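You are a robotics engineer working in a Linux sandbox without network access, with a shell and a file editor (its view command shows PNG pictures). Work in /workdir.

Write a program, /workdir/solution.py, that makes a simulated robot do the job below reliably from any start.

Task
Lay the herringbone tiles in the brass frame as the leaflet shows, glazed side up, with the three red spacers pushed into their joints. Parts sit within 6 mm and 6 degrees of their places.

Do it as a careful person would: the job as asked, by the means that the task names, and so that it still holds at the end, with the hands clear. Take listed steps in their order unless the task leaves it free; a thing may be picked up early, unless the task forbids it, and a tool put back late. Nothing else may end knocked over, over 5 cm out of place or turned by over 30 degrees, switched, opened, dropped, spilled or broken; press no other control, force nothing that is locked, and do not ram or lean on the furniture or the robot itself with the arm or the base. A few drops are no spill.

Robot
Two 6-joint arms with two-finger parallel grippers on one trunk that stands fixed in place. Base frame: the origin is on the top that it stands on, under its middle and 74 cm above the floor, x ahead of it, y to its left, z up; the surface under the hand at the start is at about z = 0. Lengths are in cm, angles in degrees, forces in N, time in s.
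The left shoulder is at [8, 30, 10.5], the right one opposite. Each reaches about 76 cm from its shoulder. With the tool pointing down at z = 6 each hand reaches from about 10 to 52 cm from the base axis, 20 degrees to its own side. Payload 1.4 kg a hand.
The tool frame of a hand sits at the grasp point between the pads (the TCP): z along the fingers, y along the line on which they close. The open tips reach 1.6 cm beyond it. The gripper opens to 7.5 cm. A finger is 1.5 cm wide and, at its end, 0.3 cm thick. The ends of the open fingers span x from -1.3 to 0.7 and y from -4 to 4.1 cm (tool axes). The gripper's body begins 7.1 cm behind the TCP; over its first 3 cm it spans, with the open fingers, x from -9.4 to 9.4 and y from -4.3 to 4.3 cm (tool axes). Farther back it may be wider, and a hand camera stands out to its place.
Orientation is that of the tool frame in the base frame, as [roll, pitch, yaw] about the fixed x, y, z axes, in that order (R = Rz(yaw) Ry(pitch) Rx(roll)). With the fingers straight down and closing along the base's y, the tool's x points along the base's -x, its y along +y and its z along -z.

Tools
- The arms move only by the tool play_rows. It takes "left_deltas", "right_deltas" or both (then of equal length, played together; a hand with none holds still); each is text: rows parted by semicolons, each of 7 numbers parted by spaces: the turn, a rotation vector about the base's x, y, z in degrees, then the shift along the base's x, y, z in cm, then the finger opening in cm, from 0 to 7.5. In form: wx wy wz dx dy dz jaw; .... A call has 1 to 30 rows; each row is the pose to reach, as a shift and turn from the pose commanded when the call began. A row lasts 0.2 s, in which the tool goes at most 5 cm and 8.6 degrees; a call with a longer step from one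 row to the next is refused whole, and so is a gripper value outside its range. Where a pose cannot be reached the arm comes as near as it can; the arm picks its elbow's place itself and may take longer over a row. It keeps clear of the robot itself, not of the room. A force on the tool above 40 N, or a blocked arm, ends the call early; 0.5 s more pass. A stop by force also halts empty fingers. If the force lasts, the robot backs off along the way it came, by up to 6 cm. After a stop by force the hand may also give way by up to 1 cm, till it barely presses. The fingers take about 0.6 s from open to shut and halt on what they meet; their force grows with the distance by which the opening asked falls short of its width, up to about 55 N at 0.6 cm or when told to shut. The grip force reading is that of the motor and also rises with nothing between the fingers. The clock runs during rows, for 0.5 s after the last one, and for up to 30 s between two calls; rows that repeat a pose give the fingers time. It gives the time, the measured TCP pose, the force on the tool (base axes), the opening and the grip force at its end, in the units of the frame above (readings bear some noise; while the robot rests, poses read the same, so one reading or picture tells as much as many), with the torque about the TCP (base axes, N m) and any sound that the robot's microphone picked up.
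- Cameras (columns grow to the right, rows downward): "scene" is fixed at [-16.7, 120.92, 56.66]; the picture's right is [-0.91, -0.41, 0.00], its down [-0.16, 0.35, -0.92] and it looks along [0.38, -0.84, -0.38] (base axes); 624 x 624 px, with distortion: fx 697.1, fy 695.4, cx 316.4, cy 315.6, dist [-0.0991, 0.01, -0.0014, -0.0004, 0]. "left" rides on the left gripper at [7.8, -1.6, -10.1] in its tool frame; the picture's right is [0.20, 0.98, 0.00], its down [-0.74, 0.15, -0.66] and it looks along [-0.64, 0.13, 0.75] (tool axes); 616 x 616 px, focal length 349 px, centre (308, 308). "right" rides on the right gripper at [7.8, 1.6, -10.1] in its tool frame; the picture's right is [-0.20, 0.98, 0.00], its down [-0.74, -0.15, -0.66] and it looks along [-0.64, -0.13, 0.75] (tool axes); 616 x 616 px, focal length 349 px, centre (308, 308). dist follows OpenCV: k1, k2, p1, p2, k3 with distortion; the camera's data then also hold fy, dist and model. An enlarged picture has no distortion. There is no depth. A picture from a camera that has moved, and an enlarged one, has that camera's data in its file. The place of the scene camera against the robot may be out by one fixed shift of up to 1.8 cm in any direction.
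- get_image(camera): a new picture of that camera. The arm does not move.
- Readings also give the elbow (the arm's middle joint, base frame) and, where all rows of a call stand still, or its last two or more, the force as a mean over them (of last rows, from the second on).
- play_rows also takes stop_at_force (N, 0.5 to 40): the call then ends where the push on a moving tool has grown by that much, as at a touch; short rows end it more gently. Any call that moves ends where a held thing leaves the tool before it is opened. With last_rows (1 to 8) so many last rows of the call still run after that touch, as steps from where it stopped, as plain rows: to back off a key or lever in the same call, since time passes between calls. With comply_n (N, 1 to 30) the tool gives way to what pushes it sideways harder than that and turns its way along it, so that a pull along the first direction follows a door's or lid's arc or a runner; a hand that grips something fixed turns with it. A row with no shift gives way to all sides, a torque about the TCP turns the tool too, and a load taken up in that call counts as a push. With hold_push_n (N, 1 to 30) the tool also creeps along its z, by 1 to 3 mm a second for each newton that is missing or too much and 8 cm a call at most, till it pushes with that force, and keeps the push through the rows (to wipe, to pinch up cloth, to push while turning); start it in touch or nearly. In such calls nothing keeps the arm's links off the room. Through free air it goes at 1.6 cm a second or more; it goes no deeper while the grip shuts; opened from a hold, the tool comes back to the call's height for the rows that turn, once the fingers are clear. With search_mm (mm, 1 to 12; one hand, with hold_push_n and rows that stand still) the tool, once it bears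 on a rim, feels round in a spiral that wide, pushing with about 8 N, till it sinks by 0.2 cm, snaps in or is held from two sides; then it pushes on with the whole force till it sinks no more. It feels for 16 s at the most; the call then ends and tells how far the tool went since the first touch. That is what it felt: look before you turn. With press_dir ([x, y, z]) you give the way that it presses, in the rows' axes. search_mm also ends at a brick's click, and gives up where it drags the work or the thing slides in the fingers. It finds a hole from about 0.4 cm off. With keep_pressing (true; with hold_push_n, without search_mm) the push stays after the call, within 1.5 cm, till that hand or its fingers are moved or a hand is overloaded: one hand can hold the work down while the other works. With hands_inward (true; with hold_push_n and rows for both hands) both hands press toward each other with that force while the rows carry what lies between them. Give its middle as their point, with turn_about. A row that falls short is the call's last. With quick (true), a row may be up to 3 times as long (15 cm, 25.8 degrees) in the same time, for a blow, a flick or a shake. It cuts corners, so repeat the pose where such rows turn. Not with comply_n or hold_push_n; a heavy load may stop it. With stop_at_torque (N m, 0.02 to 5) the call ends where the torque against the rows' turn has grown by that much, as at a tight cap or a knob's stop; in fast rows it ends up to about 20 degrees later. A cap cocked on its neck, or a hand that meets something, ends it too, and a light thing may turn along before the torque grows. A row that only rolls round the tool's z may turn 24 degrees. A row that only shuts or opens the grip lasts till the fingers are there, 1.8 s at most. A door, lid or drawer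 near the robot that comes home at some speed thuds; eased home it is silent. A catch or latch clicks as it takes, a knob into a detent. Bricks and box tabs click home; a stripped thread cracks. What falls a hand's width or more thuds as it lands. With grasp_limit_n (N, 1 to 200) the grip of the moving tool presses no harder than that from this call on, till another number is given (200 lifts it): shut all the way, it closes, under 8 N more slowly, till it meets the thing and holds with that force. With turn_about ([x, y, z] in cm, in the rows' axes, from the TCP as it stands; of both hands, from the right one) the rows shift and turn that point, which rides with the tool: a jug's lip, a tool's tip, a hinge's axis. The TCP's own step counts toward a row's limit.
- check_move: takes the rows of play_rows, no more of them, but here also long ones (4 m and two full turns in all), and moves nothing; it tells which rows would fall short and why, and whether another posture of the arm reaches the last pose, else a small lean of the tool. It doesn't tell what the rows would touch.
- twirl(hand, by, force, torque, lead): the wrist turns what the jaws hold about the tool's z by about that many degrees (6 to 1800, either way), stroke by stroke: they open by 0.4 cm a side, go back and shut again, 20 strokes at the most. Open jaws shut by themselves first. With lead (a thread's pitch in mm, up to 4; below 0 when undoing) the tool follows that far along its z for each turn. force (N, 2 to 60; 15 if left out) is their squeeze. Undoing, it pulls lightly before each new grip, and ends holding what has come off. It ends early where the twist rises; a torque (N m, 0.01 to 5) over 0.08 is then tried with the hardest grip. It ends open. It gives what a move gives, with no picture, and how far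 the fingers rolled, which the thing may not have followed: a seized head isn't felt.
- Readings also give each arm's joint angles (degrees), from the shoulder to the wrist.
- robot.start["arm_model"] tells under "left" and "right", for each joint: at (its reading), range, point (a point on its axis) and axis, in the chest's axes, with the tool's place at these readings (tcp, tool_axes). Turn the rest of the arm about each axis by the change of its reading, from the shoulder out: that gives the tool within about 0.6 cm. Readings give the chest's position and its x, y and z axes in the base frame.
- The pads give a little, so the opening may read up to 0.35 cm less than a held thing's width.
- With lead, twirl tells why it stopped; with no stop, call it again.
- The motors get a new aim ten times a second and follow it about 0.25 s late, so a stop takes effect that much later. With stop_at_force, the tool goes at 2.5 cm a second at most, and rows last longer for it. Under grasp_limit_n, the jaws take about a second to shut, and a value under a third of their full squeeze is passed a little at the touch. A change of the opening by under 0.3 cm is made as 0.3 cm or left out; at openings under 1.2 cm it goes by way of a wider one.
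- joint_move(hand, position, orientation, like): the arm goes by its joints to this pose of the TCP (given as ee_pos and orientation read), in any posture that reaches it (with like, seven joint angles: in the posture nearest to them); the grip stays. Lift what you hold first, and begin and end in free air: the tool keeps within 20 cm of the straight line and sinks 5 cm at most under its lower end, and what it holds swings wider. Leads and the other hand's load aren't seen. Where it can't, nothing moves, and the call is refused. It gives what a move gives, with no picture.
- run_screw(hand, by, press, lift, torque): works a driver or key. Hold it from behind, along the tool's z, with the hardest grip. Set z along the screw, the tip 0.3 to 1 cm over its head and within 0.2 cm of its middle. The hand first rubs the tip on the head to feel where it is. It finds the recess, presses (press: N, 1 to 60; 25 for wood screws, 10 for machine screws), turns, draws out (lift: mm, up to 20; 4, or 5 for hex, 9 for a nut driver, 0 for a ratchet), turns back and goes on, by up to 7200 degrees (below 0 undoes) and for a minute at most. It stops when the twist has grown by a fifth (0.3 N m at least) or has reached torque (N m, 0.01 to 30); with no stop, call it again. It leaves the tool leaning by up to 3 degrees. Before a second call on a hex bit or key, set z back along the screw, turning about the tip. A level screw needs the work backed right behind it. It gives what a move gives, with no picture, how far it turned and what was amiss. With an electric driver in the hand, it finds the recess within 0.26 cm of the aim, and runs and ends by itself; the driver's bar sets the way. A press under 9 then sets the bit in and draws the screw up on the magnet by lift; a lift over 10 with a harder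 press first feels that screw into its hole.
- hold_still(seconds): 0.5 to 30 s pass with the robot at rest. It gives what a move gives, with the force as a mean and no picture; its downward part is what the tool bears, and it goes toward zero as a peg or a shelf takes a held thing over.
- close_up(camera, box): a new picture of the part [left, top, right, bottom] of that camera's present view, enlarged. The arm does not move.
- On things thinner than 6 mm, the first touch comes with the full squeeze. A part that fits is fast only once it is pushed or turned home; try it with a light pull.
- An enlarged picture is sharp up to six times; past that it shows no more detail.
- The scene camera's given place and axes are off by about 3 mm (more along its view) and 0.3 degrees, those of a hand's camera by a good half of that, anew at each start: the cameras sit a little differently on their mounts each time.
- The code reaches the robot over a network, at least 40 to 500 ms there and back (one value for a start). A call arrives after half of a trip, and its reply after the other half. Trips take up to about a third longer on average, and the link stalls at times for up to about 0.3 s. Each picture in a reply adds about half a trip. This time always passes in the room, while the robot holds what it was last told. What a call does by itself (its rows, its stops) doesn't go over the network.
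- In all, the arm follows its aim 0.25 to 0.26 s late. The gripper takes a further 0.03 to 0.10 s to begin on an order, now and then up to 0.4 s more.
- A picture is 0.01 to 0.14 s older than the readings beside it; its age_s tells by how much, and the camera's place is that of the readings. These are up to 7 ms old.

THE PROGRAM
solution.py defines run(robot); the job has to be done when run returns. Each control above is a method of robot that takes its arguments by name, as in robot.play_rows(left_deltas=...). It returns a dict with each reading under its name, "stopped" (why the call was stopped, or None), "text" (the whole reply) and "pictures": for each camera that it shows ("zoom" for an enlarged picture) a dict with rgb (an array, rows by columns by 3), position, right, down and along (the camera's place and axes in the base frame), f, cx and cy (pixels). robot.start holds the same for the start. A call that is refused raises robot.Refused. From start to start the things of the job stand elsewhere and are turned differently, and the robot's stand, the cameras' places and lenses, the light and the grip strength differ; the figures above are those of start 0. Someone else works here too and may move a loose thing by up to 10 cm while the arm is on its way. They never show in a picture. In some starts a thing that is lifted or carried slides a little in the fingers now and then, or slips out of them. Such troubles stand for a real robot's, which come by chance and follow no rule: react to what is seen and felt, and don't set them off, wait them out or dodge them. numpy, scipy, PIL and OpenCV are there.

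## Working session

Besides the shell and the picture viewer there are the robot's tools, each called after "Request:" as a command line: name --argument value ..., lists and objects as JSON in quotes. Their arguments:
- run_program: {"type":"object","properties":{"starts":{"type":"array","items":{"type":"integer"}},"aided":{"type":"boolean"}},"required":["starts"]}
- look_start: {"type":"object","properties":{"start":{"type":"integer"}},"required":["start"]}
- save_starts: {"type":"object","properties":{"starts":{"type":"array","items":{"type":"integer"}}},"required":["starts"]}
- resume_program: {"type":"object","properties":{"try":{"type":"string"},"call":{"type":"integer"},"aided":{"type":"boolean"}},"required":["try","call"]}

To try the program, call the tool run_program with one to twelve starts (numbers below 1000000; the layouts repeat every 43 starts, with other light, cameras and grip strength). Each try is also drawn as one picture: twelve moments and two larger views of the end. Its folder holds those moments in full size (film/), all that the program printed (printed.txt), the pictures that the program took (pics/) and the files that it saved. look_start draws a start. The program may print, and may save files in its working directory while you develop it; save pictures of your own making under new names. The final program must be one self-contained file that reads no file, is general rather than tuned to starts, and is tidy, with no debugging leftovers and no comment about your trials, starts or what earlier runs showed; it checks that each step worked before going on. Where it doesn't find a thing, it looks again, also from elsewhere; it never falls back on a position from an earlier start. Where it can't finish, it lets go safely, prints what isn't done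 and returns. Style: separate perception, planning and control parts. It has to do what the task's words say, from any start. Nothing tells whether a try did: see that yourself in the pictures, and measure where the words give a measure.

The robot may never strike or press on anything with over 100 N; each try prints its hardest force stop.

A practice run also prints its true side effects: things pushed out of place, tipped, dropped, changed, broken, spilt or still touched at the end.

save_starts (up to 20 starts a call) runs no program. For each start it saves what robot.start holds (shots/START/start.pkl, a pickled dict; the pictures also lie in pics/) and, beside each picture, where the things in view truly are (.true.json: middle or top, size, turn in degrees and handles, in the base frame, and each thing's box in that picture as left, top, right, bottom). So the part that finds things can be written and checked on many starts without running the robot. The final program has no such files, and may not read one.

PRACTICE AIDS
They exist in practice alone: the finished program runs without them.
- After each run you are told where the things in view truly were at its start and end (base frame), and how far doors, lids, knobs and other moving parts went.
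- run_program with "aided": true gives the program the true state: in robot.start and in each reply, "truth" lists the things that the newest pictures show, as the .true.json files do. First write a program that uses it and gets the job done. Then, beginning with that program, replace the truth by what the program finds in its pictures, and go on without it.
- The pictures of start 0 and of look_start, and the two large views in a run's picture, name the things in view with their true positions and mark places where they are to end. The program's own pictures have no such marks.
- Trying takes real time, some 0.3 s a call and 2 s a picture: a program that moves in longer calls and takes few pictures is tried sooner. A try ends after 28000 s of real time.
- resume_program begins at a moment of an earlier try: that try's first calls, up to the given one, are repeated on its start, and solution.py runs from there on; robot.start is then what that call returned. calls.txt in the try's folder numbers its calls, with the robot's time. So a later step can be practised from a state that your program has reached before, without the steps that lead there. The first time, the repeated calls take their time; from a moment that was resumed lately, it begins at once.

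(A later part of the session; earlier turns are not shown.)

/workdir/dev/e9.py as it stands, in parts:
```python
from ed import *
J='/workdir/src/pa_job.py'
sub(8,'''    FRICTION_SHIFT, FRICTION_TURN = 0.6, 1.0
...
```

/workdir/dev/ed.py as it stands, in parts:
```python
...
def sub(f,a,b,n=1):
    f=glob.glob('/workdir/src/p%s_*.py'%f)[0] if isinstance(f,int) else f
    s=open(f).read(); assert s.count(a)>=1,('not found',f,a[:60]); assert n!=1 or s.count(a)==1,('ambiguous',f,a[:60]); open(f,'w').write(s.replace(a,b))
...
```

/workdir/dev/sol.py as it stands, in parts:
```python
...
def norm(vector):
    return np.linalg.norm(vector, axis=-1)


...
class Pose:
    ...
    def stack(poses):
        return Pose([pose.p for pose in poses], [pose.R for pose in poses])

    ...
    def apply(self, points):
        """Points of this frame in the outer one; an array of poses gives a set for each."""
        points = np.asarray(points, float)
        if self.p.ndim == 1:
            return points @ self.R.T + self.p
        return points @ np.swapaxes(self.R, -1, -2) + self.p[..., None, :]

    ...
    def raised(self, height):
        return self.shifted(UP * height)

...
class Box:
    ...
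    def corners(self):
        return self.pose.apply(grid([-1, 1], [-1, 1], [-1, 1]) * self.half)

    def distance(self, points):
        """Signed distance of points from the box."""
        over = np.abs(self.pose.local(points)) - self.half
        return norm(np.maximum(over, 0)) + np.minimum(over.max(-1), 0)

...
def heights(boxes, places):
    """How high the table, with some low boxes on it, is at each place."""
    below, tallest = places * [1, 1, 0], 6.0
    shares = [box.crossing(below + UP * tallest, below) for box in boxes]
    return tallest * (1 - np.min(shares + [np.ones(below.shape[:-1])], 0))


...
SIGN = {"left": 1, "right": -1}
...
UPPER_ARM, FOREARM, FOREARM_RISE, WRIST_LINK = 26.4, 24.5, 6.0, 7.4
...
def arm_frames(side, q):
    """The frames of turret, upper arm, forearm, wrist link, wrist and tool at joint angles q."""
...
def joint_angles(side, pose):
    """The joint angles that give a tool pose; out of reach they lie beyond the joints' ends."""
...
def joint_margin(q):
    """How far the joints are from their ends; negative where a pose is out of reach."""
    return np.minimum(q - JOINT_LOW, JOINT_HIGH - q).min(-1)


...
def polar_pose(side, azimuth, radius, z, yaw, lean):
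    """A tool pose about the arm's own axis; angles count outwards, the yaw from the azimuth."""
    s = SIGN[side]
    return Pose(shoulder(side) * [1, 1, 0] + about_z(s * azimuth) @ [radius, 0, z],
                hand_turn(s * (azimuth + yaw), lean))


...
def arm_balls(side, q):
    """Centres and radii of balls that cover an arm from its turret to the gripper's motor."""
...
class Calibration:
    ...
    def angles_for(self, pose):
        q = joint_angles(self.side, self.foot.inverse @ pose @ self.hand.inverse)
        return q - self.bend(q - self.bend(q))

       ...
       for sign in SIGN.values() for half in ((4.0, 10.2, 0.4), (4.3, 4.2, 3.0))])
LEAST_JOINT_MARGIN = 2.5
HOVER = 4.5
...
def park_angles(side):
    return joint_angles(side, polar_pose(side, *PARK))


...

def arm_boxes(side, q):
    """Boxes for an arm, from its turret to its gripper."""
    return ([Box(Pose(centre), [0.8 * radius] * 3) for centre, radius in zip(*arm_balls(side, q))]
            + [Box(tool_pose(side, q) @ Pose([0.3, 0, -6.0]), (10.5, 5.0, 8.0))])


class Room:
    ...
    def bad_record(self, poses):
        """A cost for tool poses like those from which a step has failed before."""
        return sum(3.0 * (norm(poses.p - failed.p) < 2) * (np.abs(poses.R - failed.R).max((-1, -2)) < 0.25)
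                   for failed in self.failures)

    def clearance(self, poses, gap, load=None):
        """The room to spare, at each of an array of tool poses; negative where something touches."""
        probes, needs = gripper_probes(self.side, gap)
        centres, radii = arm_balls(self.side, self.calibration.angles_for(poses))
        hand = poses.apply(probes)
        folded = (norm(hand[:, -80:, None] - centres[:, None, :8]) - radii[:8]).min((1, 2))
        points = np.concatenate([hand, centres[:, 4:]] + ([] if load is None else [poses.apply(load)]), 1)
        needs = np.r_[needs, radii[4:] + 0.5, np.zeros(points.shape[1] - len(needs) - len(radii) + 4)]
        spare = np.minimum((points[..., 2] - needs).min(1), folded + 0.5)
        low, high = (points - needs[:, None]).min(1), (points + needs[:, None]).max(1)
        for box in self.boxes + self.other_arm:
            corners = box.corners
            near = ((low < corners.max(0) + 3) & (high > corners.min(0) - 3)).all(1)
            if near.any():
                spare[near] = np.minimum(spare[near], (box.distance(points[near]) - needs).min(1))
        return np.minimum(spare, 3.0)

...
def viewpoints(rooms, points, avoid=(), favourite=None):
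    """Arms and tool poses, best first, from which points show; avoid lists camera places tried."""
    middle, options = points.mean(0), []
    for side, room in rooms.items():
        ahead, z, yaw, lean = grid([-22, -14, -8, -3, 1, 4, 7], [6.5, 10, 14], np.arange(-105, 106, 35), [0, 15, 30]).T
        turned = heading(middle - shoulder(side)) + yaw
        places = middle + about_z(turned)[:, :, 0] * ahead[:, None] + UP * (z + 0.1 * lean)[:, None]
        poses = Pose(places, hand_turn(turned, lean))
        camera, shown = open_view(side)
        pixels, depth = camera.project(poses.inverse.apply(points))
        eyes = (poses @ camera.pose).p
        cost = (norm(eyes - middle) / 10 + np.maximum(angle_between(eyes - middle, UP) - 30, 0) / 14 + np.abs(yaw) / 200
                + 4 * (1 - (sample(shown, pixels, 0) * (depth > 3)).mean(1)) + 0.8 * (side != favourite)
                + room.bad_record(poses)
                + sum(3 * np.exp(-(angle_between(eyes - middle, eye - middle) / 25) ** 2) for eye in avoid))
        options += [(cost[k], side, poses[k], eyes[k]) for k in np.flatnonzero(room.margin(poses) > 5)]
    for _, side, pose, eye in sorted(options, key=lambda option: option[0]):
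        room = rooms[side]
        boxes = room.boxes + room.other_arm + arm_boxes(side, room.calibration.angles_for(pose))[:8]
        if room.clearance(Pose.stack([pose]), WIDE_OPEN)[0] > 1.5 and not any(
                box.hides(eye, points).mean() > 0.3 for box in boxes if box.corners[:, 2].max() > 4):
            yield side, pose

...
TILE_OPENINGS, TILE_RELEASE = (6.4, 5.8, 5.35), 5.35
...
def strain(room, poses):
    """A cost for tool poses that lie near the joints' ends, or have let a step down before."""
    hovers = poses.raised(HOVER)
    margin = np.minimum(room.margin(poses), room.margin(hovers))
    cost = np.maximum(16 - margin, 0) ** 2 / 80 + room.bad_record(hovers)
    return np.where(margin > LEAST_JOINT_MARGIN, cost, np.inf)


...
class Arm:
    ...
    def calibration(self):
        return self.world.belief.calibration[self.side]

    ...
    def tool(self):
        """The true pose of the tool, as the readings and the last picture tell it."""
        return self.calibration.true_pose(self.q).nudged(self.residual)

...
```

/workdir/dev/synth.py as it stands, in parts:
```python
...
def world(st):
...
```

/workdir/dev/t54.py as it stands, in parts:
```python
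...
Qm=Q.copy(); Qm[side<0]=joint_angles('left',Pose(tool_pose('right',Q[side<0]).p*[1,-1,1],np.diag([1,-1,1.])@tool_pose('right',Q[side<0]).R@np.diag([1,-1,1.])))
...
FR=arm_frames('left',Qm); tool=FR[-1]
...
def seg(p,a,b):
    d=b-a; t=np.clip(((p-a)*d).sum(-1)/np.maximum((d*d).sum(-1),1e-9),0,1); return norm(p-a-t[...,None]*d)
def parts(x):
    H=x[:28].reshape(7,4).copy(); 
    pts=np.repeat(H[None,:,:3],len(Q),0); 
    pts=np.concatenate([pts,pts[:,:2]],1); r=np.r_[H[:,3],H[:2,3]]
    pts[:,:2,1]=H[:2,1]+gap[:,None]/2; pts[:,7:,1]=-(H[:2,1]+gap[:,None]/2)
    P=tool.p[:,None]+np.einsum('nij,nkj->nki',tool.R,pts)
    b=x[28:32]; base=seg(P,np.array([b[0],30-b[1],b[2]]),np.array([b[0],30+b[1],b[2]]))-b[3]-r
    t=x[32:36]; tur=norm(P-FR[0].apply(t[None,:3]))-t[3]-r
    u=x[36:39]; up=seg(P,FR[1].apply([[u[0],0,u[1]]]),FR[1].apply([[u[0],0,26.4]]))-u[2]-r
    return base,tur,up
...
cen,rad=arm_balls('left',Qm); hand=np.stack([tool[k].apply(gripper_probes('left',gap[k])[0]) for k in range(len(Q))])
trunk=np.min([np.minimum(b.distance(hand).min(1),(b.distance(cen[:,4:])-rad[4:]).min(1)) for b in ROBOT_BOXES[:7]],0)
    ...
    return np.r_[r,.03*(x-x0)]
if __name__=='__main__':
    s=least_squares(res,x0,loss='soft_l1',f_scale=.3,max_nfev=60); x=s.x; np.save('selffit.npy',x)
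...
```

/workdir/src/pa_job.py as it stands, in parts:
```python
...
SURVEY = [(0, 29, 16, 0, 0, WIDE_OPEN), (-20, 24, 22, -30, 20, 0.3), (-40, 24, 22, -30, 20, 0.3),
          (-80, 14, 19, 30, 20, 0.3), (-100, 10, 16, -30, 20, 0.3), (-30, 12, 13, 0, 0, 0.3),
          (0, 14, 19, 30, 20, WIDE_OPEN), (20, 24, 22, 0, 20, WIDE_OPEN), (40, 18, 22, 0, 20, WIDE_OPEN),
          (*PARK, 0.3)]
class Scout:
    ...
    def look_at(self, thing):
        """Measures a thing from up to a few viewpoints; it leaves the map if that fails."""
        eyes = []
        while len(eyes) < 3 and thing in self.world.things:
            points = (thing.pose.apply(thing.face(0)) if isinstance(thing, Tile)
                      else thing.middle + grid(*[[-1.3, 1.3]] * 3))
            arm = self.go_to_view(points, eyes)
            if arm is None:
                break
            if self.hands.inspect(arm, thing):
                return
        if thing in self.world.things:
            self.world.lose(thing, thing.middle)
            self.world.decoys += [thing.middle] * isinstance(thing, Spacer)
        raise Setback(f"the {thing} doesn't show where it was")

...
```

```bash
cd /workdir/dev; cat > t56.py <<'EOF'
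from t54 import *
def parts2(x):
    H=x[:16].reshape(4,4); pts=np.repeat(np.vstack([H[:1,:3],H[:,:3]])[None],len(Q),0); r=np.r_[H[0,3],H[:,3]]
    pts[:,0,1]=H[0,1]+gap/2; pts[:,1,1]=-pts[:,0,1]
    P=tool.p[:,None]+np.einsum('nij,nkj->nki',tool.R,pts)
    b=x[16:20]; base=seg(P,np.array([b[0],30-b[1],b[2]]),np.array([b[0],30+b[1],b[2]]))-b[3]-r
    u=x[20:23]; up=seg(P,FR[1].apply([[u[0],0,u[1]]]),FR[1].apply([[u[0],0,26.4]]))-u[2]-r
    return base,up
def own2(x): return np.min([p.min(1) for p in parts2(x)],0)
y0=np.r_[[0,1.4,-2.4,1.],[-4.1,0,-7.5,5.6],[6.4,-1.7,-14,2.5],[-2,0,-12,4],[6.4,6.9,4.7,5.2],[2.8,1.5,3.5]]
def res2(x):
    c=own2(x); r=np.where(B==1,2*np.maximum(c+.15,0)+np.where(K>10,.3*np.maximum(-c-short,0),0),np.maximum(.15-c,0))[use]
    return np.r_[r,.08*(x-y0)]
rng=np.random.default_rng(1); best=None
for n in range(6):
    s=least_squares(res2,y0+rng.normal(size=len(y0))*(n>0)*1.2,loss='soft_l1',f_scale=.5,max_nfev=50); print(round(s.cost,1),s.x)
    if best is None or s.cost<best.cost: best=s
x=best.x.round(1); print(x[:16].reshape(4,4),x[16:20],x[20:]); c=own2(x)
print('blocked',np.histogram(c[use&(B==1)],[-20,-2,-1,0,.25,.5,1,2,30])[0]); print('free',np.histogram(c[use&(B==0)],[-20,-2,-1,-.5,-.25,0,1,2,30])[0])
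i=np.flatnonzero((B==1)&(c>.3)&(trunk<=3)); print('trunk blocked',np.histogram(trunk[i],[-20,-1,0,.5,1,1.5,2,3])[0],'free',np.histogram(trunk[B==0],[-20,-1,0,.5,1,1.5,2,3])[0])
for k in i[trunk[i]>.5]: print(round(trunk[k],1),round(c[k],1),Qm[k],tool.p[k],gap[k],short[k],K[k])
EOF
OMP_NUM_THREADS=1 python t56.py
```

```text
[0. 0. 0. 0. 0. 0.]
5488 416
72.0 [  0.3   2.2  -1.6   0.4  -4.3   0.3  -8.7   6.9   6.9  -1.8 -13.8   2.1  -2.    0.  -12.    4.    6.5   7.2   4.8   4.6   1.6   1.5   4.3]
77.5 [  4.3   3.1  -0.9  -2.   -3.2   0.1  -6.4   6.9   6.3  -1.7 -14.9   3.   -2.   -0.  -12.    4.    6.3   6.    5.6   4.4   2.5   4.    3.4]
72.1 [  0.6   2.2  -2.1   0.3  -4.    0.3  -8.    6.5   6.6  -1.7 -14.1   2.3  -2.1  -0.1 -12.    3.9   6.3   6.8   5.    4.9   2.5   1.7   3.6]
71.8 [  0.4   2.1  -2.5  -0.1  -4.1   0.3  -8.3   6.    6.3  -1.7 -14.2   1.9  -6.2  -0.3  -9.8   6.    6.4   6.8   5.1   5.5   2.9   1.8   3.9]
72.0 [  0.4   2.1  -2.2   0.3  -4.1   0.3  -8.3   6.4   6.4  -1.7 -14.1   2.3  -2.   -0.  -12.    4.    6.4   6.7   5.    5.1   2.7   1.7   3.6]
62.2 [  0.1   1.7  -1.9   0.9  -1.9   3.5  -5.7   3.1   6.6  -1.7 -13.7   2.5  -3.5  -2.4 -10.8   5.8   6.2   6.8   4.5   4.8   2.6   0.9   3.2]
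[[  0.1   1.7  -1.9   0.9]
 [ -1.9   3.5  -5.7   3.1]
 [  6.6  -1.7 -13.7   2.5]
 [ -3.5  -2.4 -10.8   5.8]] [6.2 6.8 4.5 4.8] [2.6 0.9 3.2]
blocked [ 28  59 255  30  31   8   4   1]
free [   0    4   71   76  130  465  284 4042]
trunk blocked [304  79  25  14   9   6   7] free [104 159  87 100 126 118 252]
1.2 7.4 [ 96.6 -15.4 121.8  69.2  78.8 -68.4] [ 4.4  9.6 10.2] 2.0 0.4 15
2.7 0.4 [103.1 -22.1 141.7  63.3 101.6 104.3] [ 1.5 14.5  3.5] 2.0 0.6 23
0.7 7.4 [113.1 -29.7 127.7  48.1 108.4  25.1] [-0.2  6.6 14. ] 2.0 1.7 10
0.5 0.6 [ 89.4  -2.1 136.9  56.6  86.3  17.7] [ 3.7 16.2  1.3] 6.4 0.6 26
0.8 8.9 [ 95.   -1.9 109.6  80.2  80.9  49. ] [-1.7 10.3 12.5] 2.0 1.0 12
1.2 8.1 [ 79.5  21.2 104.6  75.2  83.   17.7] [6.8 7.2 5. ] 2.0 0.5 17
1.0 15.9 [ 82.9  10.5 108.6  46.   69.8 -52.3] [ 7.8 -4.8  5.8] 2.0 0.8 21
0.6 9.5 [ 95.3   1.3  90.7  83.1  89.1 -42.8] [ 6.3  3.7 17.8] 2.0 0.3 7
0.9 12.8 [93.5 -1.7 96.4 80.8 94.  62.7] [ 1.7  4.2 16.5] 2.0 0.5 8
0.8 6.7 [ 87.9  -2.1 120.5  61.6  90.   18.6] [5.4 8.7 6.5] 2.0 0.5 20
0.9 8.6 [129.6 -11.1 108.2  81.   92.6 -59.4] [-3.6 11.3 15.4] 6.4 4.7 8
1.3 6.2 [93.1  6.  97.8 83.3 88.9  6. ] [ 4.   7.4 13.4] 2.0 0.9 8
1.5 6.6 [111.7 -31.1 133.2  46.4 112.3  31.6] [ 1.5  7.3 11.7] 2.0 0.5 13
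1.0 7.3 [ 74.7   9.  117.9  67.8  73.5  47.3] [3.9 7.9 5.7] 2.0 1.0 21
1.0 13.2 [ 91.3  15.1  82.7  81.6  78.  -87.6] [ 6. -4. 14.] 6.4 0.4 10
1.7 3.6 [127.5  -7.5 117.4  84.5  86.9  11.2] [-3.6 20.3 11.9] 6.4 4.0 9
1.5 7.0 [92.7  6.2 96.1 84.1 88.2 12.4] [ 3.4  7.  14. ] 2.0 0.4 9
1.6 6.4 [ 91.9 -18.4 137.6  39.5 103.5  30.9] [6.9 6.8 5. ] 2.0 0.5 22
2.3 1.2 [109.2 -19.  146.6  52.4  90.   97. ] [-3.7 15.4  1.2] 2.0 0.6 27
1.7 0.8 [105.1 -21.1 135.4  65.7  90.  -38.6] [ 5.  15.9  6.5] 6.4 0.8 20
1.1 10.1 [ 81.3  20.6 108.3  51.2  90.   -7.1] [11.   0.7  0.5] 6.4 0.4 28
2.0 6.9 [ 78.7  20.4 111.3  69.7  84.9  12.8] [7.7 9.2 2.7] 2.0 0.6 20
1.1 6.7 [ 82.5   0.5 128.8  50.7  90.   38.3] [6.1 8.3 2. ] 2.0 1.1 26
1.1 9.9 [ 85.8   7.2 100.5  87.   73.5  47.1] [-0.2  7.6 14. ] 2.0 0.4 10
2.3 2.6 [ 82.5   2.5 134.2  52.9  82.9  36. ] [ 3.6 12.7  0.5] 2.0 0.6 28
2.9 1.1 [ 91.  -10.1 130.9  69.9  95.6 -27.5] [ 9.4 16.7  6.5] 2.0 1.0 19
0.6 12.7 [ 84.9  18.  113.2  52.8 101.3 -70.5] [15.9  1.3  1.2] 2.0 0.5 27
1.5 4.9 [ 99.5 -23.5 135.   52.3  70.6 -49. ] [ 0.3 10.3  7.2] 2.0 0.8 19
0.6 5.8 [ 87.6   2.2 119.5  69.3  85.2  23.4] [ 3.6 11.4  6.5] 2.0 1.0 20
0.7 8.6 [126.1 -12.9 110.3  80.1  88.2 -58.3] [-3.1 12.  14.8] 2.0 3.3 9
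0.7 5.3 [ 75.2  -5.8 129.4  61.4  52.3 -98.3] [5.  7.4 5. ] 6.4 0.8 22
1.4 5.4 [ 94.9  -2.4 104.6  84.3  88.8   8.8] [ 3.3 11.1 14.2] 2.0 0.6 9
2.8 4.9 [124.8 -15.9 117.8  83.8 100.6 -61.3] [ 2.7 13.3 14. ] 6.4 1.2 10
0.6 12.3 [96.4 -3.4 96.7 82.1 88.  60.9] [-1.2  5.6 17.4] 2.0 1.2 7
1.8 1.1 [105.1 -21.4 135.6  65.8  90.   20.9] [ 1.1 17.8  6.5] 2.0 1.0 20
2.9 1.2 [ 82.    2.6 135.1  60.6 102.4 -32.9] [13.7 17.6  2. ] 2.0 0.9 24
```

```bash
cd /workdir/dev; cat > t57.py <<'EOF'
from t54 import *
def parts3(x):
    H=x[:16].reshape(4,4); pts=np.repeat(np.vstack([H[:1,:3],H[:,:3]])[None],len(Q),0); r=np.r_[H[0,3],H[:,3]]
    pts[:,0,1]=H[0,1]+gap/2; pts[:,1,1]=-pts[:,0,1]
    P=tool.p[:,None]+np.einsum('nij,nkj->nki',tool.R,pts)
    b=x[16:20]; base=seg(P,np.array([b[0],30-b[1],b[2]]),np.array([b[0],30+b[1],b[2]]))-b[3]-r
    u=x[20:23]; up=seg(P,FR[1].apply([[u[0],0,u[1]]]),FR[1].apply([[u[0],0,26.4]]))-u[2]-r
    A=np.concatenate([P,cen[:,-5:]],1); ra=np.r_[r,rad[-5:]+x[33]]
    t=x[23:28]; t1=seg(A,np.array([t[0],0,t[1]]),np.array([t[2],0,t[3]]))-t[4]-ra
    t=x[28:33]; t2=seg(A,np.array([t[0],0,t[1]]),np.array([t[2],0,t[3]]))-t[4]-ra
    return base,up,t1,t2
def own3(x): return np.min([p.min(1) for p in parts3(x)],0)
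y0=np.r_[[.1,1.7,-1.9,.9],[-1.9,3.5,-5.7,3.1],[6.6,-1.7,-13.7,2.5],[-3.5,-2.4,-10.8,5.8],[6.2,6.8,4.5,4.8],[2.6,.9,3.2],[-.5,0,-.5,7,5.5],[0,10,-13,40,3],0]
use=keep
def res3(x):
    c=own3(x); r=np.where(B==1,2*np.maximum(c+.15,0)+np.where(K>10,.3*np.maximum(-c-short,0),0),np.maximum(.15-c,0))[use]
    return np.r_[r,.1*(x-y0)]
if __name__=='__main__':
  rng=np.random.default_rng(1); best=None
  for n in range(4):
    s=least_squares(res3,y0+rng.normal(size=len(y0))*(n>0)*.7,loss='soft_l1',f_scale=.5,max_nfev=50); print(round(s.cost,1),s.x)
    if best is None or s.cost<best.cost: best=s
  x=best.x.round(1); print(x[:16].reshape(4,4),x[16:20],x[20:23],x[23:28],x[28:33],x[33]); c=own3(x)
  print('blocked',np.histogram(c[use&(B==1)],[-20,-2,-1,0,.25,.5,1,2,30])[0]); print('free',np.histogram(c[use&(B==0)],[-20,-2,-1,-.5,-.25,0,1,2,30])[0])
  print(np.bincount(np.stack([p.min(1) for p in parts3(x)],1)[B==1].argmin(1)))
EOF
OMP_NUM_THREADS=1 python t57.py
```

```text
[0. 0. 0. 0. 0. 0.]
5488 416
109.3 [  0.7   1.8  -0.1   0.2  -3.4   2.2  -6.6   5.3   7.8  -1.8 -12.9   2.   -3.6  -1.2  -7.3   5.8   6.4   7.6   3.7   4.3   0.4   0.    4.5   2.    0.2   0.    8.5   4.   -1.7   9.6 -13.2  39.9   3.9
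  -0.7]
108.0 [  0.8   1.9  -0.    0.2  -3.4   2.2  -6.7   5.4   7.8  -1.8 -13.    2.   -3.6  -1.1  -7.4   5.9   6.4   7.6   3.7   4.3   0.4   0.1   4.4   1.3   0.2   0.5   8.3   3.8  -3.7  14.6 -13.6  39.8   4.1
  -0.8]
109.7 [  0.7   1.8  -0.    0.2  -3.4   2.1  -6.5   5.3   7.8  -1.8 -12.9   2.   -3.6  -1.2  -7.3   5.8   6.4   7.6   3.7   4.3   0.5  -0.    4.4   1.1   0.3   0.1   8.1   4.1   2.2  -0.3 -13.3  39.9   3.9
  -0.6]
111.7 [  0.7   1.8  -0.2   0.3  -3.7   2.1  -7.3   5.6   7.8  -1.8 -12.9   1.9  -3.6  -1.2  -7.1   5.7   6.3   7.8   3.9   4.2   0.4   0.2   4.6  -0.5   0.    1.    4.    4.5  -0.1   7.7 -14.   39.6   3.7
  -0.6]
[[  0.8   1.9  -0.    0.2]
 [ -3.4   2.2  -6.7   5.4]
 [  7.8  -1.8 -13.    2. ]
 [ -3.6  -1.1  -7.4   5.9]] [6.4 7.6 3.7 4.3] [0.4 0.1 4.4] [1.3 0.2 0.5 8.3 3.8] [ -3.7  14.6 -13.6  39.8   4.1] -0.8
blocked [218 168 331  72  41  39   5   1]
free [   2   30   88   86  141  691  439 3595]
[115 322  37 401]
```

```bash
cd /workdir/dev; cp -r ../src ../src_v19; cat ed.py; cat > e1.py <<'EOF'
from ed import *
sub(6,'''def arm_boxes(side, q):''','''def guard_room(side, q, gap):
    """The room that is left, at joint readings q, till the robot stops its hand short of its own body.

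    It goes by a coarse shape: balls on the hand, and rods for the bases, trunk, mast and upper arm.
    """
    _, upper, *_, tool = arm_frames(side, q)
    balls = np.array([(0.8, gap / 2 + 1.9, 0, 0.2), (0.8, -gap / 2 - 1.9, 0, 0.2), (-3.4, 2.2, -6.7, 5.4),
                      (-3.6, -1.1, -7.4, 5.9), (7.8, -1.8, -13, 2.0), (-4.4, 0, -16.6, 2.7)]) * [1, SIGN[side], 1, 1]
    centres, room = tool.apply(balls[:, :3]), np.inf
    for ends, radius in GUARD_RODS + [(upper.apply([[0.4, 0, 0], [0.4, 0, UPPER_ARM]]), 4.4)]:
        start, end = np.split(np.asarray(ends), 2, axis=-2)
        share = np.clip(((centres - start) * (end - start)).sum(-1) / norm(end - start) ** 2, 0, 1)
        room = np.minimum(room, (norm(centres - start - share[..., None] * (end - start)) - balls[:, 3] - radius).min(-1))
    return room


def arm_boxes(side, q):''')
sub(6,'''LEAST_JOINT_MARGIN = 2.5''','''GUARD_RODS = [([(6.4, 22.4, 3.7), (6.4, 37.6, 3.7)], 4.3), ([(6.4, -22.4, 3.7), (6.4, -37.6, 3.7)], 4.3),
              ([(1.3, 0, 0.2), (0.5, 0, 8.3)], 3.8), ([(-3.7, 0, 14.6), (-13.6, 0, 39.8)], 4.1)]
LEAST_JOINT_MARGIN = 2.5''')
sub(6,'''        centres, radii = arm_balls(self.side, self.calibration.angles_for(poses))
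        hand = poses.apply(probes)
        folded = (norm(hand[:, -80:, None] - centres[:, None, :8]) - radii[:8]).min((1, 2))
        points = np.concatenate([hand, centres[:, 4:]] +''','''        q = self.calibration.angles_for(poses)
        centres, radii = arm_balls(self.side, q)
        points = np.concatenate([poses.apply(probes), centres[:, 4:]] +''')
sub(6,'folded + 0.5)','guard_room(self.side, q, gap) - 0.4)')
sub(6,'''for box in boxes if box.corners[:, 2].max() > 4):''','''for box in boxes
                if box.corners[:, 2].max() > 4 and box.distance(middle) > 2):''')
sub(7,'''    """A cost for tool poses that lie near the joints' ends, or have let a step down before."""
    hovers = poses.raised(HOVER)
    margin = np.minimum(room.margin(poses), room.margin(hovers))
    cost = np.maximum(16 - margin, 0) ** 2 / 80 + room.bad_record(hovers)''','''    """A cost for tool poses near the joints' ends or the robot's body, or that have let a step down before."""
    hovers, q = poses.raised(HOVER), room.calibration.angles_for(poses)
    margin = np.minimum(joint_margin(q), room.margin(hovers))
    cost = (np.maximum(16 - margin, 0) ** 2 / 80 + 1.5 * np.maximum(2 - guard_room(room.side, q, TILE_RELEASE), 0)
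            + room.bad_record(hovers))''')
sub('/workdir/src/pa_job.py','''            self.world.decoys += [thing.middle] * isinstance(thing, Spacer)''','''            if eyes and isinstance(thing, Spacer) and not heights(self.world.board, thing.middle):
                self.world.decoys.append(thing.middle)''')
EOF
python e1.py; ./build.sh; cat > t58.py <<'EOF'
from t54 import *
c=np.array([guard_room(d[0],d[1],d[2]) for d in D])
print('blocked',np.histogram(c[keep&(B==1)],[-20,-2,-1,0,.4,1,2,30])[0]); print('free',np.histogram(c[keep&(B==0)],[-20,-2,-1,0,.4,1,2,30])[0])
for s in SIGN: print(guard_room(s,park_angles(s),2.0),[round(float(guard_room(s,joint_angles(s,polar_pose(s,*v[:5])),v[5])),1) for v in SURVEY])
EOF
OMP_NUM_THREADS=1 python t58.py; grep -v "lay: align\|held\|pick:\|insert\|STEP" ../runs/022_start14/notes.txt | cut -c1-190 | sed -n 1,140p
```

```text
import glob
def sub(f,a,b,n=1):
    f=glob.glob('/workdir/src/p%s_*.py'%f)[0] if isinstance(f,int) else f
    s=open(f).read(); assert s.count(a)>=1,('not found',f,a[:60]); assert n!=1 or s.count(a)==1,('ambiguous',f,a[:60]); open(f,'w').write(s.replace(a,b))
def cut(f,a,b,new):
    """replace from the start of a up to (not including) b"""
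    f=glob.glob('/workdir/src/p%s_*.py'%f)[0] if isinstance(f,int) else f
    s=open(f).read(); assert s.count(a)==1,('a',s.count(a),a); i=s.index(a); j=s.index(b,i+1) if b else len(s); open(f,'w').write(s[:i]+new+s[j:])
[0. 0. 0. 0. 0. 0.]
5488 416
blocked [203 158 320 109  64  13   8]
free [   2   24  303  285  394  435 3629]
3.5968557864612256 [7.4, 8.4, 8.4, 7.6, 2.8, 1.7, 7.5, 7.6, 5.6, 3.7]
3.5968557864612256 [7.4, 8.4, 8.4, 7.6, 2.8, 1.7, 7.5, 7.6, 5.6, 3.7]
[46 p21] plan square teal tile [36.07 26.87  1.1 ] 0 left 0.0 6.4 0.02 True [42.51 13.45  3.04] 0.1
[96 p31] PLACED square teal tile [-0.6   0.01  0.   -0.06 -0.05 -1.91]
[96 p31] NUDGE square teal tile [-0.6   0.01  0.   -0.06 -0.05 -1.91] [ 0.6   0.   -0.    0.06  0.05  1.91] 0.4666666666666667
[105 p33] slide: down [ 0.09  0.03 -0.18] [-0.03  0.05  0.05] [-0.37  0.25 -1.16] [-1.2  1.4  4.2]
[105 p33] slide [ 0.56  0.03 -0.    0.    0.    1.95] [ 0.17 -0.06] -1.161174264705883 [-1.2  1.4  4.2] [41.95 13.45  2.41] [-0.09 -0.03  0.18]
[107 p34] slide [0.52 0.07 0.   0.   0.   2.16] [ 0.94 -0.14] -1.1809112499999985 [-2.7  0.9  4.5] [41.98 13.41  2.39] [0.01 0.1  0.29]
[109 p35] slide [0.51 0.09 0.   0.   0.   1.96] [ 1.32 -0.12] -1.1855742647058833 [-6.   2.5  4.8] [42.   13.39  2.39] [0.09 0.12 0.3 ]
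[111 p36] slide [ 0.51  0.09 -0.    0.    0.    2.19] [ 1.72 -0.01] -1.2399403676470584 [-4.6 -0.2  5.8] [42.   13.39  2.4 ] [0.16 0.11 0.29]
[113 p37] slide [-0.16 -0.02  0.    0.    0.    0.61] [ 1.51 -0.01] -1.205604705882355 [-5.8  1.6  5.6] [42.68 13.5   2.39] [0.16 0.11 0.31]
[115 p38] slide [-0.16 -0.01  0.    0.    0.    0.38] [ 1.33 -0.03] -1.2712894852941163 [-4.5 -0.2  5.1] [42.67 13.49  2.39] [0.18 0.1  0.31]
[117 p39] slide [-0.16 -0.01  0.    0.    0.    0.7 ] [ 1.18 -0.05] -1.2623930147058848 [-2.9  0.1  5.6] [42.68 13.49  2.39] [0.17 0.12 0.32]
[119 p40] slide [-0.18 -0.02  0.    0.    0.    0.55] [ 1.03 -0.05] -1.2821348529411782 [-0.4 -0.5  5.3] [42.7  13.5   2.39] [0.18 0.1  0.32]
[121 p41] slide [-0.18 -0.03  0.    0.    0.    0.33] [ 0.87 -0.07] -1.2623930147058822 [-0.8 -0.7  6.2] [42.7  13.51  2.39] [0.18 0.1  0.3 ]
[123 p42] slide [-0.18 -0.02 -0.    0.    0.    0.32] [ 0.71 -0.06] -1.2618411764705875 [-3.5  1.8  5.1] [42.7  13.5   2.39] [0.18 0.1  0.31]
[125 p43] slide [-0.18 -0.02 -0.    0.    0.    0.51] [ 0.58 -0.08] -1.272064852941174 [ 1.7 -1.   6. ] [42.7  13.5   2.39] [0.17 0.11 0.31]
[127 p44] slide [-0.18 -0.02 -0.    0.    0.    0.27] [ 0.42 -0.07] -1.250118308823529 [ 0.3 -0.5  6.5] [42.7  13.5   2.39] [0.17 0.1  0.31]
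[133 p46] slid [ 0.78  0.01 -0.01] of [0.6 0.  0. ] turn 1.6107410436028005
[133 p46] nudged [ 0.18  0.    0.   -0.04 -0.05 -0.3 ]
[137 p47] plan square white tile [ 45.61 -21.58   1.09] 0 right 24.0 6.4 1.47 True [42.73  3.28  2.43] 1.5
[167 p53] PLACED square white tile [ 0.1  -0.05  0.01 -0.04 -0.08  0.21]
[172 p54] plan square teal tile [59.51 27.09  1.1 ] 0 left 24.0 6.4 2.39 True [42.82 -1.84  3.1 ] 2.4
[202 p60] PLACED square teal tile [ 0.02  0.04  0.   -0.04 -0.06 -0.62]
[208 p61] plan long white tile [ 35.24 -39.08   1.1 ] 0 right 24.0 6.4 1.46 True [40.05  8.3   3.02] 1.5
[248 p69] PLACED long white tile [ 0.06  0.    0.01 -0.05 -0.06  0.25]
[253 p70] plan long teal tile [38.33 47.35  1.1 ] 0 left 8.0 6.4 0.19 True [37.7   0.62  3.3 ] 0.2
[298 p80] PLACED long teal tile [-0.13  0.07  0.   -0.06  0.05 -0.1 ]
[304 p81] plan long white tile [ 25.5  -27.89   1.1 ] 0 right -10.0 6.4 0.86 True [34.95 13.31  3.19] 3.0
[332 p87] PLACED long white tile [-0.08 -0.27  0.   -0.06 -0.05  0.4 ]
[332 p87] NUDGE long white tile [-0.08 -0.27  0.   -0.06 -0.05  0.4 ] [ 0.15  0.25 -0.    0.06  0.06 -0.46] 0.0
[344 p89] slide: down [ 0.03 -0.09 -0.33] [ 0.08  0.16 -0.27] [ 0.09 -0.1  -0.81] [-2.1  1.6  4.6]
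[344 p89] slide [ 0.12  0.25 -0.    0.    0.   -0.37] [ 0.35 -0.32] -0.8148241176470594 [-2.1  1.6  4.6] [34.8  13.05  2.4 ] [ 0.03 -0.09  0.33]
[346 p90] slide [ 0.14  0.24 -0.    0.    0.   -0.36] [0.58 0.13] -0.8650730882352957 [-1.2 -2.2  4.8] [34.78 13.06  2.38] [ 0.1  -0.03  0.37]
[348 p91] slide [ 0.14  0.23 -0.    0.    0.   -0.28] [0.63 0.24] -0.8739007352941197 [-1.1 -0.5  2.4] [34.78 13.07  2.38] [ 0.01 -0.15  0.36]
[350 p92] slide [-0.    0.04 -0.    0.    0.   -0.13] [0.5  0.13] -0.8547318382352938 [ 0.  -2.3  1.7] [34.92 13.26  2.38] [-0.11 -0.28  0.36]
[354 p93] slid [ 0.16  0.22 -0.  ] of [0.15 0.25 0.  ] turn -0.2611407303251667
[354 p93] nudged [ 0.08 -0.05  0.   -0.06 -0.07  0.14]
[357 p94] plan long teal tile [14.44 34.49  1.11] 0 left -22.0 6.4 3.25 True [32.46  5.58  3.34] 5.3
[359 p94] SETBACK the left arm stopped (left hand out of reach, approached as far as the arm can)
[364 p95] plan long teal tile [14.46 34.47  1.11] 0 left -22.0 6.4 6.23 True [32.46  5.58  3.33] 8.3
[365 p95] SETBACK the left arm stopped (left hand out of reach, approached as far as the arm can)
[370 p96] plan long teal tile [14.47 34.46  1.11] 0 left -22.0 6.4 9.22 True [32.46  5.58  3.33] 11.3
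[373 p96] SETBACK the left arm stopped (left hand out of reach, approached as far as the arm can)
[378 p97] plan long teal tile [14.47 34.45  1.11] 0 left -22.0 6.4 12.22 True [32.47  5.58  3.33] 14.3
[379 p97] SETBACK the left arm stopped (left hand out of reach, approached as far as the arm can)
[384 p98] plan long teal tile [14.48 34.45  1.11] 0 left -22.0 6.4 15.21 True [32.47  5.58  3.33] 17.3
[385 p98] SETBACK the left arm stopped (left hand out of reach, approached as far as the arm can)
[386 p98] FETCH long teal tile [14.48 34.45  1.11] [16.01 26.59  1.11] 3.2 -0.2195787831839957 [-0.06 -0.25 -0.97]
[394 p100] drag: down [-0.   -0.03 -0.12] [ 0.07 -0.08  0.02] [-0.1  -0.21 -0.12] [-0.7  1.3  2.7]
[395 p100] drag [-0.08 -1.5  -0.08] [-3.85  0.46  0.18] [-0.19 -1.63 -0.23] [-1.9  4.9  6.2] 3.14
[400 p101] slid [ 0.06 -0.66 -0.01] of [ 1.53 -7.85  0.  ] turn -1.531408024063765
[400 p101] FETCH long teal tile [14.54 33.78  1.1 ] [24.55 38.34  1.1 ] 2.0 -0.8531255327014153 [-0.  0. -1.]
[409 p103] slide: down [-0.   -0.03 -0.4 ] [-0.12  0.17  0.01] [-0.27  0.02 -0.81] [-0.2  0.2  9.7]
[409 p103] slide [9.94 4.45 0.   0.   0.   0.  ] [ 0.53 -0.08] -0.81 [-0.2  0.2  9.7] [14.61 33.89  1.1 ] [ 0.02 -0.    0.4 ]
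[411 p104] slide [ 9.89  4.37  0.    0.   -0.   -0.  ] [2.33 0.7 ] -0.8400000000000003 [-2.  -0.4 10.3] [14.67 33.97  1.1 ] [ 0.08 -0.2   0.42]
[415 p105] slid [-0.    0.14 -0.  ] of [10.01  4.56  0.  ] turn -0.05207148968105457
[415 p105] FETCH long teal tile [14.54 33.93  1.1 ] [24.55 38.48  1.1 ] 2.0 -2.428938493697605 [ 0. -0. -1.]
[423 p107] slide: down [ 0.05 -0.06 -0.41] [ 0.1   0.13 -0.25] [-0.13 -0.07 -0.83] [ 0.5  0.2 10.5]
[423 p107] slide [ 9.96  4.55 -0.    0.    0.    0.  ] [0.72 0.12] -0.8300000000000001 [ 0.5  0.2 10.5] [14.6  33.93  1.1 ] [0.07 0.05 0.41]
[425 p108] slide [ 9.72  4.63 -0.    0.    0.    0.  ] [2.39 1.03] -0.890000000000001 [-4.1  0.9 12.6] [14.83 33.85  1.1 ] [ 0.09 -0.19  0.35]
[429 p109] slid [ 0.01 -0.04  0.  ] of [10.02  4.55  0.  ] turn -0.02903970366368469
[429 p109] FETCH long teal tile [14.55 33.89  1.1 ] [24.56 38.43  1.1 ] 2.0 -4.028215359240535 [-0. -0. -1.]
[437 p111] slide: down [ 0.07 -0.03 -0.39] [-0.39 -0.13  0.24] [-0.07 -0.13 -0.84] [0.1 2.  9.7]
[437 p111] slide [ 9.94  4.52 -0.    0.    0.    0.  ] [0.83 0.13] -0.8400000000000003 [0.1 2.  9.7] [14.62 33.91  1.1 ] [0.03 0.06 0.39]
[439 p112] slide [9.48 4.55 0.   0.   0.   0.  ] [2.43 0.99] -0.8800000000000008 [-5.2  1.  10.5] [15.08 33.88  1.1 ] [ 0.08 -0.11  0.5 ]
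[443 p113] slid [ 0.41 -0.05  0.  ] of [10.02  4.54  0.  ] turn -0.9448204303387939
[443 p113] FETCH long teal tile [14.96 33.84  1.1 ] [25.05 38.22  1.1 ] 6.6 -14.526735361941643 [ 0.11 -0.22 -0.97]
[448 p114] SETBACK the left arm stopped (left hand out of reach, approached as far as the arm can)
[449 p114] FETCH long teal tile [14.89 33.89  1.1 ] [24.98 38.27  1.1 ] 6.6 -13.584671307742802 [ 0.11 -0.22 -0.97]
[460 p116] drag: down [-1.55 -1.   -1.26] [-2.3   3.78  0.03] [-1.92 -1.2  -1.6 ] [ 3.8  2.8 18.6]
[460 p116] SETBACK the fingers don't get down beside the long teal tile
[462 p116] FETCH long teal tile [14.86 33.88  1.1 ] [24.95 38.26  1.1 ] 2.0 -8.543689951488432 [ 0.  0. -1.]
[471 p118] slide: down [-0.04 -0.04 -0.33] [-0.08  0.1  -0.09] [-0.08  0.02 -0.84] [ 1.7 -0.8 12.8]
[471 p118] slide [10.    4.33 -0.    0.    0.   -0.  ] [0.62 0.61] -0.8399999999999999 [ 1.7 -0.8 12.8] [14.95 33.93  1.1 ] [ 0.04 -0.04  0.33]
[473 p119] slide [10.03  4.27 -0.    0.    0.   -0.  ] [2.43 1.44] -0.8599999999999999 [-2.5 -4.5 12.7] [14.92 34.    1.1 ] [ 0.03 -0.28  0.4 ]
[477 p120] slid [-0.01  0.04  0.  ] of [10.09  4.39  0.  ] turn -0.5087691937096537
[481 p121] plan long teal tile [14.87 33.87  1.1 ] 0 left -22.0 6.4 18.49 True [32.46  5.59  3.34] 20.6
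[485 p121] SETBACK the left arm stopped (left hand out of reach, approached as far as the arm can)
[486 p121] FETCH long teal tile [14.87 33.87  1.1 ] [24.98 38.21  1.1 ] 6.6 -14.368909116988778 [ 0.11 -0.22 -0.97]
[498 p123] drag: down [-1.63 -1.1  -1.24] [-2.61  3.61 -0.08] [-2.01 -1.3  -1.56] [ 2.4  1.5 16.4]
[498 p123] SETBACK the fingers don't get down beside the long teal tile
[500 p123] FETCH long teal tile [14.87 33.89  1.1 ] [19.34 33.37  1.1 ] 3.2 -14.292741153456245 [-0.26  0.   -0.97]
[517 p126] drag: down [ 0.1  -0.02 -0.18] [-0.01 -0.02 -0.09] [-0.02 -0.05 -0.76] [ 3.3 -1.  10.4]
[518 p126] drag [ 1.96  0.07 -0.29] [-0.   -4.68  0.9 ] [ 1.89  0.03 -0.82] [-3.4  2.4  5.7] 3.17
[527 p128] slid [ 0.29 -0.16 -0.  ] of [ 4.47 -0.52  0.  ] turn -0.365284389926785
[531 p129] plan long teal tile [15.14 33.65  1.1 ] 0 left -22.0 6.4 19.77 True [32.45  5.59  3.34] 21.1
[535 p130] plan long teal tile [15.14 33.63  1.1 ] 0 left -22.0 6.4 19.38 True [32.45  5.59  3.34] 20.7
[571 p138] PLACED long teal tile [ 0.1   0.2  -0.   -0.07  0.06 -0.61]
[576 p139] plan long white tile [ 25.87 -10.48   1.1 ] 0 right 0.0 5.35 3.0 True [30.03 -2.09  3.25] 3.1
[604 p146] PLACED long white tile [-0.   -0.17  0.01 -0.04 -0.11  0.18]
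[604 p146] NUDGE long teal tile [ 0.03  0.26  0.01 -0.17  0.   -0.12] [ 0.26 -0.14 -0.01 -0.    0.17 -0.44] 0.013670131944622691
[615 p148] slide: down [-0.06 -0.01 -0.24] [0.17 0.18 0.08] [-0.13  0.31 -0.91] [-0.3  0.7  4.3]
[615 p148] slide [ 0.24 -0.13 -0.   -0.    0.   -0.3 ] [0.08 0.04] -0.9113969298339621 [-0.3  0.7  4.3] [32.23  5.63  2.39] [ 0.02 -0.05  0.24]
[617 p149] slide [ 0.22 -0.12 -0.    0.    0.   -0.3 ] [ 0.58 -0.27] -0.9805607352941186 [-2.   1.6  4.5] [32.25  5.6   2.38] [ 0.01 -0.09  0.33]
[619 p150] slide [ 0.21 -0.11 -0.    0.    0.   -0.2 ] [ 0.76 -0.37] -0.9832562500000006 [-2.1  1.5  3.6] [32.25  5.57  2.37] [ 0.01 -0.11  0.33]
[621 p151] slide [ 0.2  -0.11 -0.    0.    0.   -0.21] [ 0.94 -0.52] -0.9947886029411763 [-2.6  0.8  3.8] [32.26  5.57  2.37] [ 0.01 -0.13  0.33]
[623 p152] slide [ 0.2  -0.11 -0.    0.    0.   -0.32] [ 1.12 -0.6 ] -0.9844485294117664 [-3.8  3.   2.7] [32.27  5.57  2.37] [-0.   -0.14  0.34]
[625 p153] slide [ 0.19 -0.12 -0.    0.    0.   -0.34] [ 1.23 -0.68] -0.9855841911764713 [-4.2  2.6  4.5] [32.27  5.6   2.37] [-0.01 -0.18  0.35]
[627 p154] slide [ 0.19 -0.11 -0.    0.    0.   -0.3 ] [ 1.4  -0.79] -1.0190438235294121 [-1.9 -0.2  4.8] [32.28  5.62  2.37] [-0.01 -0.2   0.37]
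[629 p155] slide [-0.01 -0.06 -0.    0.    0.   -0.01] [ 1.4  -0.84] -1.0001944852941165 [-1.3  0.9  4.8] [32.48  5.58  2.37] [-0.06 -0.24  0.36]
[633 p156] slid [ 0.28 -0.03 -0.01] of [ 0.26 -0.14  0.  ] turn -0.24221514549353174
[633 p156] nudged [-0.01 -0.02  0.01 -0.11  0.05 -0.36]
[633 p156] FETCH long teal tile [ 7.99 11.01  1.08] [10.79  5.7   1.08] 3.2 0.05721800219354711 [ 0. -0. -1.]
[641 p158] drag: down [-0.03 -0.1  -0.08] [-0.41 -0.1   0.1 ] [ 0.1  -0.14 -0.21] [ 0.7 -0.1  3.6]
[642 p158] drag [ 0.58 -1.63 -0.1 ] [-3.08 -0.99 -0.15] [ 0.65 -1.73 -0.3 ] [-1.6  3.2  3.5] 3.17
[647 p159] slid [ 0.15 -0.23  0.02] of [ 2.8  -5.31  0.  ] turn -0.6399184141051961
[647 p159] FETCH long teal tile [ 8.14 10.78  1.1 ] [13.51  4.85  1.1 ] 6.6 -1.2589211252967836 [-0.01  0.24 -0.97]
[657 p161] drag: down [ 0.11 -0.01  0.1 ] [-0.04 -0.   -0.11] [ 0.17 -0.08 -0.08] [-0.1  1.2  0.6]
[658 p161] drag: shut 4.93
[659 p161] drag [ 0.08 -0.18  0.11] [-0.39 -0.22 -0.09] [ 0.2  -0.24  0.08] [ 0.   2.  -0.4] 4.93
[660 p161] drag [0.01 0.23 0.13] [0.64 0.06 0.07] [ 0.23 -0.02  0.2 ] [-0.1  1.5  0. ] 4.9
[661 p161] drag [-0.02  0.21  0.14] [ 0.8  -0.15  0.1 ] [0.21 0.17 0.33] [ 0.3  1.  -1.4] 4.9
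[665 p162] slid [ 5.24 -6.12  0.  ] of [ 5.37 -5.93  0.  ] turn 1.1289346136109373
[672 p163] plan long teal tile [13.36  4.65  1.1 ] 0 left 0.0 6.4 0.05 True [27.27 10.6   3.26] 0.0
[720 p173] PLACED long teal tile [ 0.13 -0.07  0.   -0.11  0.05 -0.62]
[726 p174] plan square white tile [ 47.06 -29.75   1.09] 0 right 8.0 6.4 0.19 True [27.39  2.97  3.25] 0.2
[775 p184] PLACED square white tile [ 0.03  0.04  0.   -0.08 -0.15  0.2 ]
[775 p184] NUDGE long white tile [ 0.3   0.04  0.01 -0.07 -0.29  0.92] [-0.22 -0.05 -0.    0.06  0.29 -0.86] 0.0
[785 p186] slide: down [-0.01 -0.01 -0.24] [-0.13 -0.11  0.1 ] [-0.19  0.19 -0.84] [ 1.8 -0.2  3.7]
[785 p186] slide [-0.21 -0.04 -0.    0.    0.   -0.9 ] [ 0.06 -0.02] -0.8402724999999998 [ 1.8 -0.2  3.7] [35.15 13.35  2.38] [-0.02 -0.    0.24]
[787 p187] slide [-0.19 -0.04 -0.    0.    0.   -0.85] [-0.38 -0.04] -0.8806130882352927 [ 0.6 -0.7  5.1] [35.13 13.34  2.37] [-0.02 -0.03  0.3 ]
[789 p188] slide [-0.2  -0.05 -0.    0.    0.   -0.89] [-0.56 -0.06] -0.8674615441176461 [ 3.  -0.1  5.8] [35.14 13.34  2.37] [-0.01 -0.02  0.31]
[791 p189] slide [-0.2  -0.04 -0.    0.    0.   -0.75] [-0.7  -0.08] -0.8775588235294114 [ 3.7 -0.4  6.3] [35.13 13.34  2.37] [-0.01 -0.01  0.32]
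[793 p190] slide [-0.2  -0.04 -0.    0.    0.   -0.74] [-0.84 -0.11] -0.896630661764704 [3.6 0.3 4.5] [35.13 13.34  2.37] [-0.    0.02  0.34]
[795 p191] slide [-0.18 -0.04 -0.    0.    0.   -0.69] [-0.95 -0.1 ] -0.8551764705882348 [4.1 0.5 4.8] [35.11 13.34  2.37] [0.04 0.02 0.35]
[797 p192] slide [-0.17 -0.04 -0.    0.    0.   -0.6 ] [-1.07 -0.1 ] -0.8733367647058845 [ 4.  -1.1  5.2] [35.1  13.33  2.37] [0.06 0.05 0.36]
[799 p193] slide [-0.06  0.02 -0.    0.    0.   -0.59] [-1.08 -0.08] -0.8722609558823526 [2.1 1.5 5. ] [34.98 13.28  2.37] [0.08 0.08 0.35]
[803 p194] slid [-0.15 -0.07 -0.  ] of [-0.22 -0.05  0.  ] turn -0.07110146663521277
[803 p194] nudged [ 0.15 -0.03  0.   -0.09 -0.15  0.84]
[812 p198] plan spacer [47.77 20.23  0.65] 10 left -15 3.4 0.58 True [40.24 10.87  2.35] 0.6
[820 p198] SETBACK the fingers didn't close on the spacer
[836 p204] plan spacer [47.91 20.09  0.64] 33 left 56 3.4 3.03 False [28.   42.    0.87] 9.0
[841 p206] plan spacer [48.09 20.35  0.86] 32 left 56 3.4 2.12 False [28.   42.    0.87] 8.1
[859 p210] STAGED spacer [28.43 42.46  0.94] 31.79
[864 p212] plan spacer [28.4  42.56  0.7 ] 32 left 15 3.4 1.22 True [40.24 10.88  2.36] 1.2
[900 p220] PLACED spacer [-0.09 -0.23 -0.04 -0.11 -1.03 -0.07]
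[900 p220] NUDGE long teal tile [ 0.04  0.11  0.04 -0.23  0.08  0.01] [ 0.17 -0.04 -0.04  0.08  0.23  0.22] 0.4666666666666667
[911 p222] slide: down [ 0.03  0.05 -0.24] [0.03 0.27 0.09] [-0.4   0.59 -1.42] [-0.1 -0.1  4.6]
[911 p222] slide [ 0.17 -0.05 -0.    0.    0.    0.25] [0.04 0.09] -1.4153824999999998 [-0.1 -0.1  4.6] [37.54  0.65  2.38] [ 0.05 -0.04  0.23]
[913 p223] slide [ 0.11  0.01 -0.    0.    0.    0.25] [ 0.48 -0.14] -1.4152942647058868 [-2.1  2.3  4.2] [37.61  0.57  2.35] [ 0.01 -0.11  0.38]
[915 p224] slide [ 0.1   0.01 -0.    0.    0.    0.19] [ 0.56 -0.17] -1.435826838235295 [-0.4  1.5  4.7] [37.63  0.56  2.35] [ 0.02 -0.1   0.37]
```

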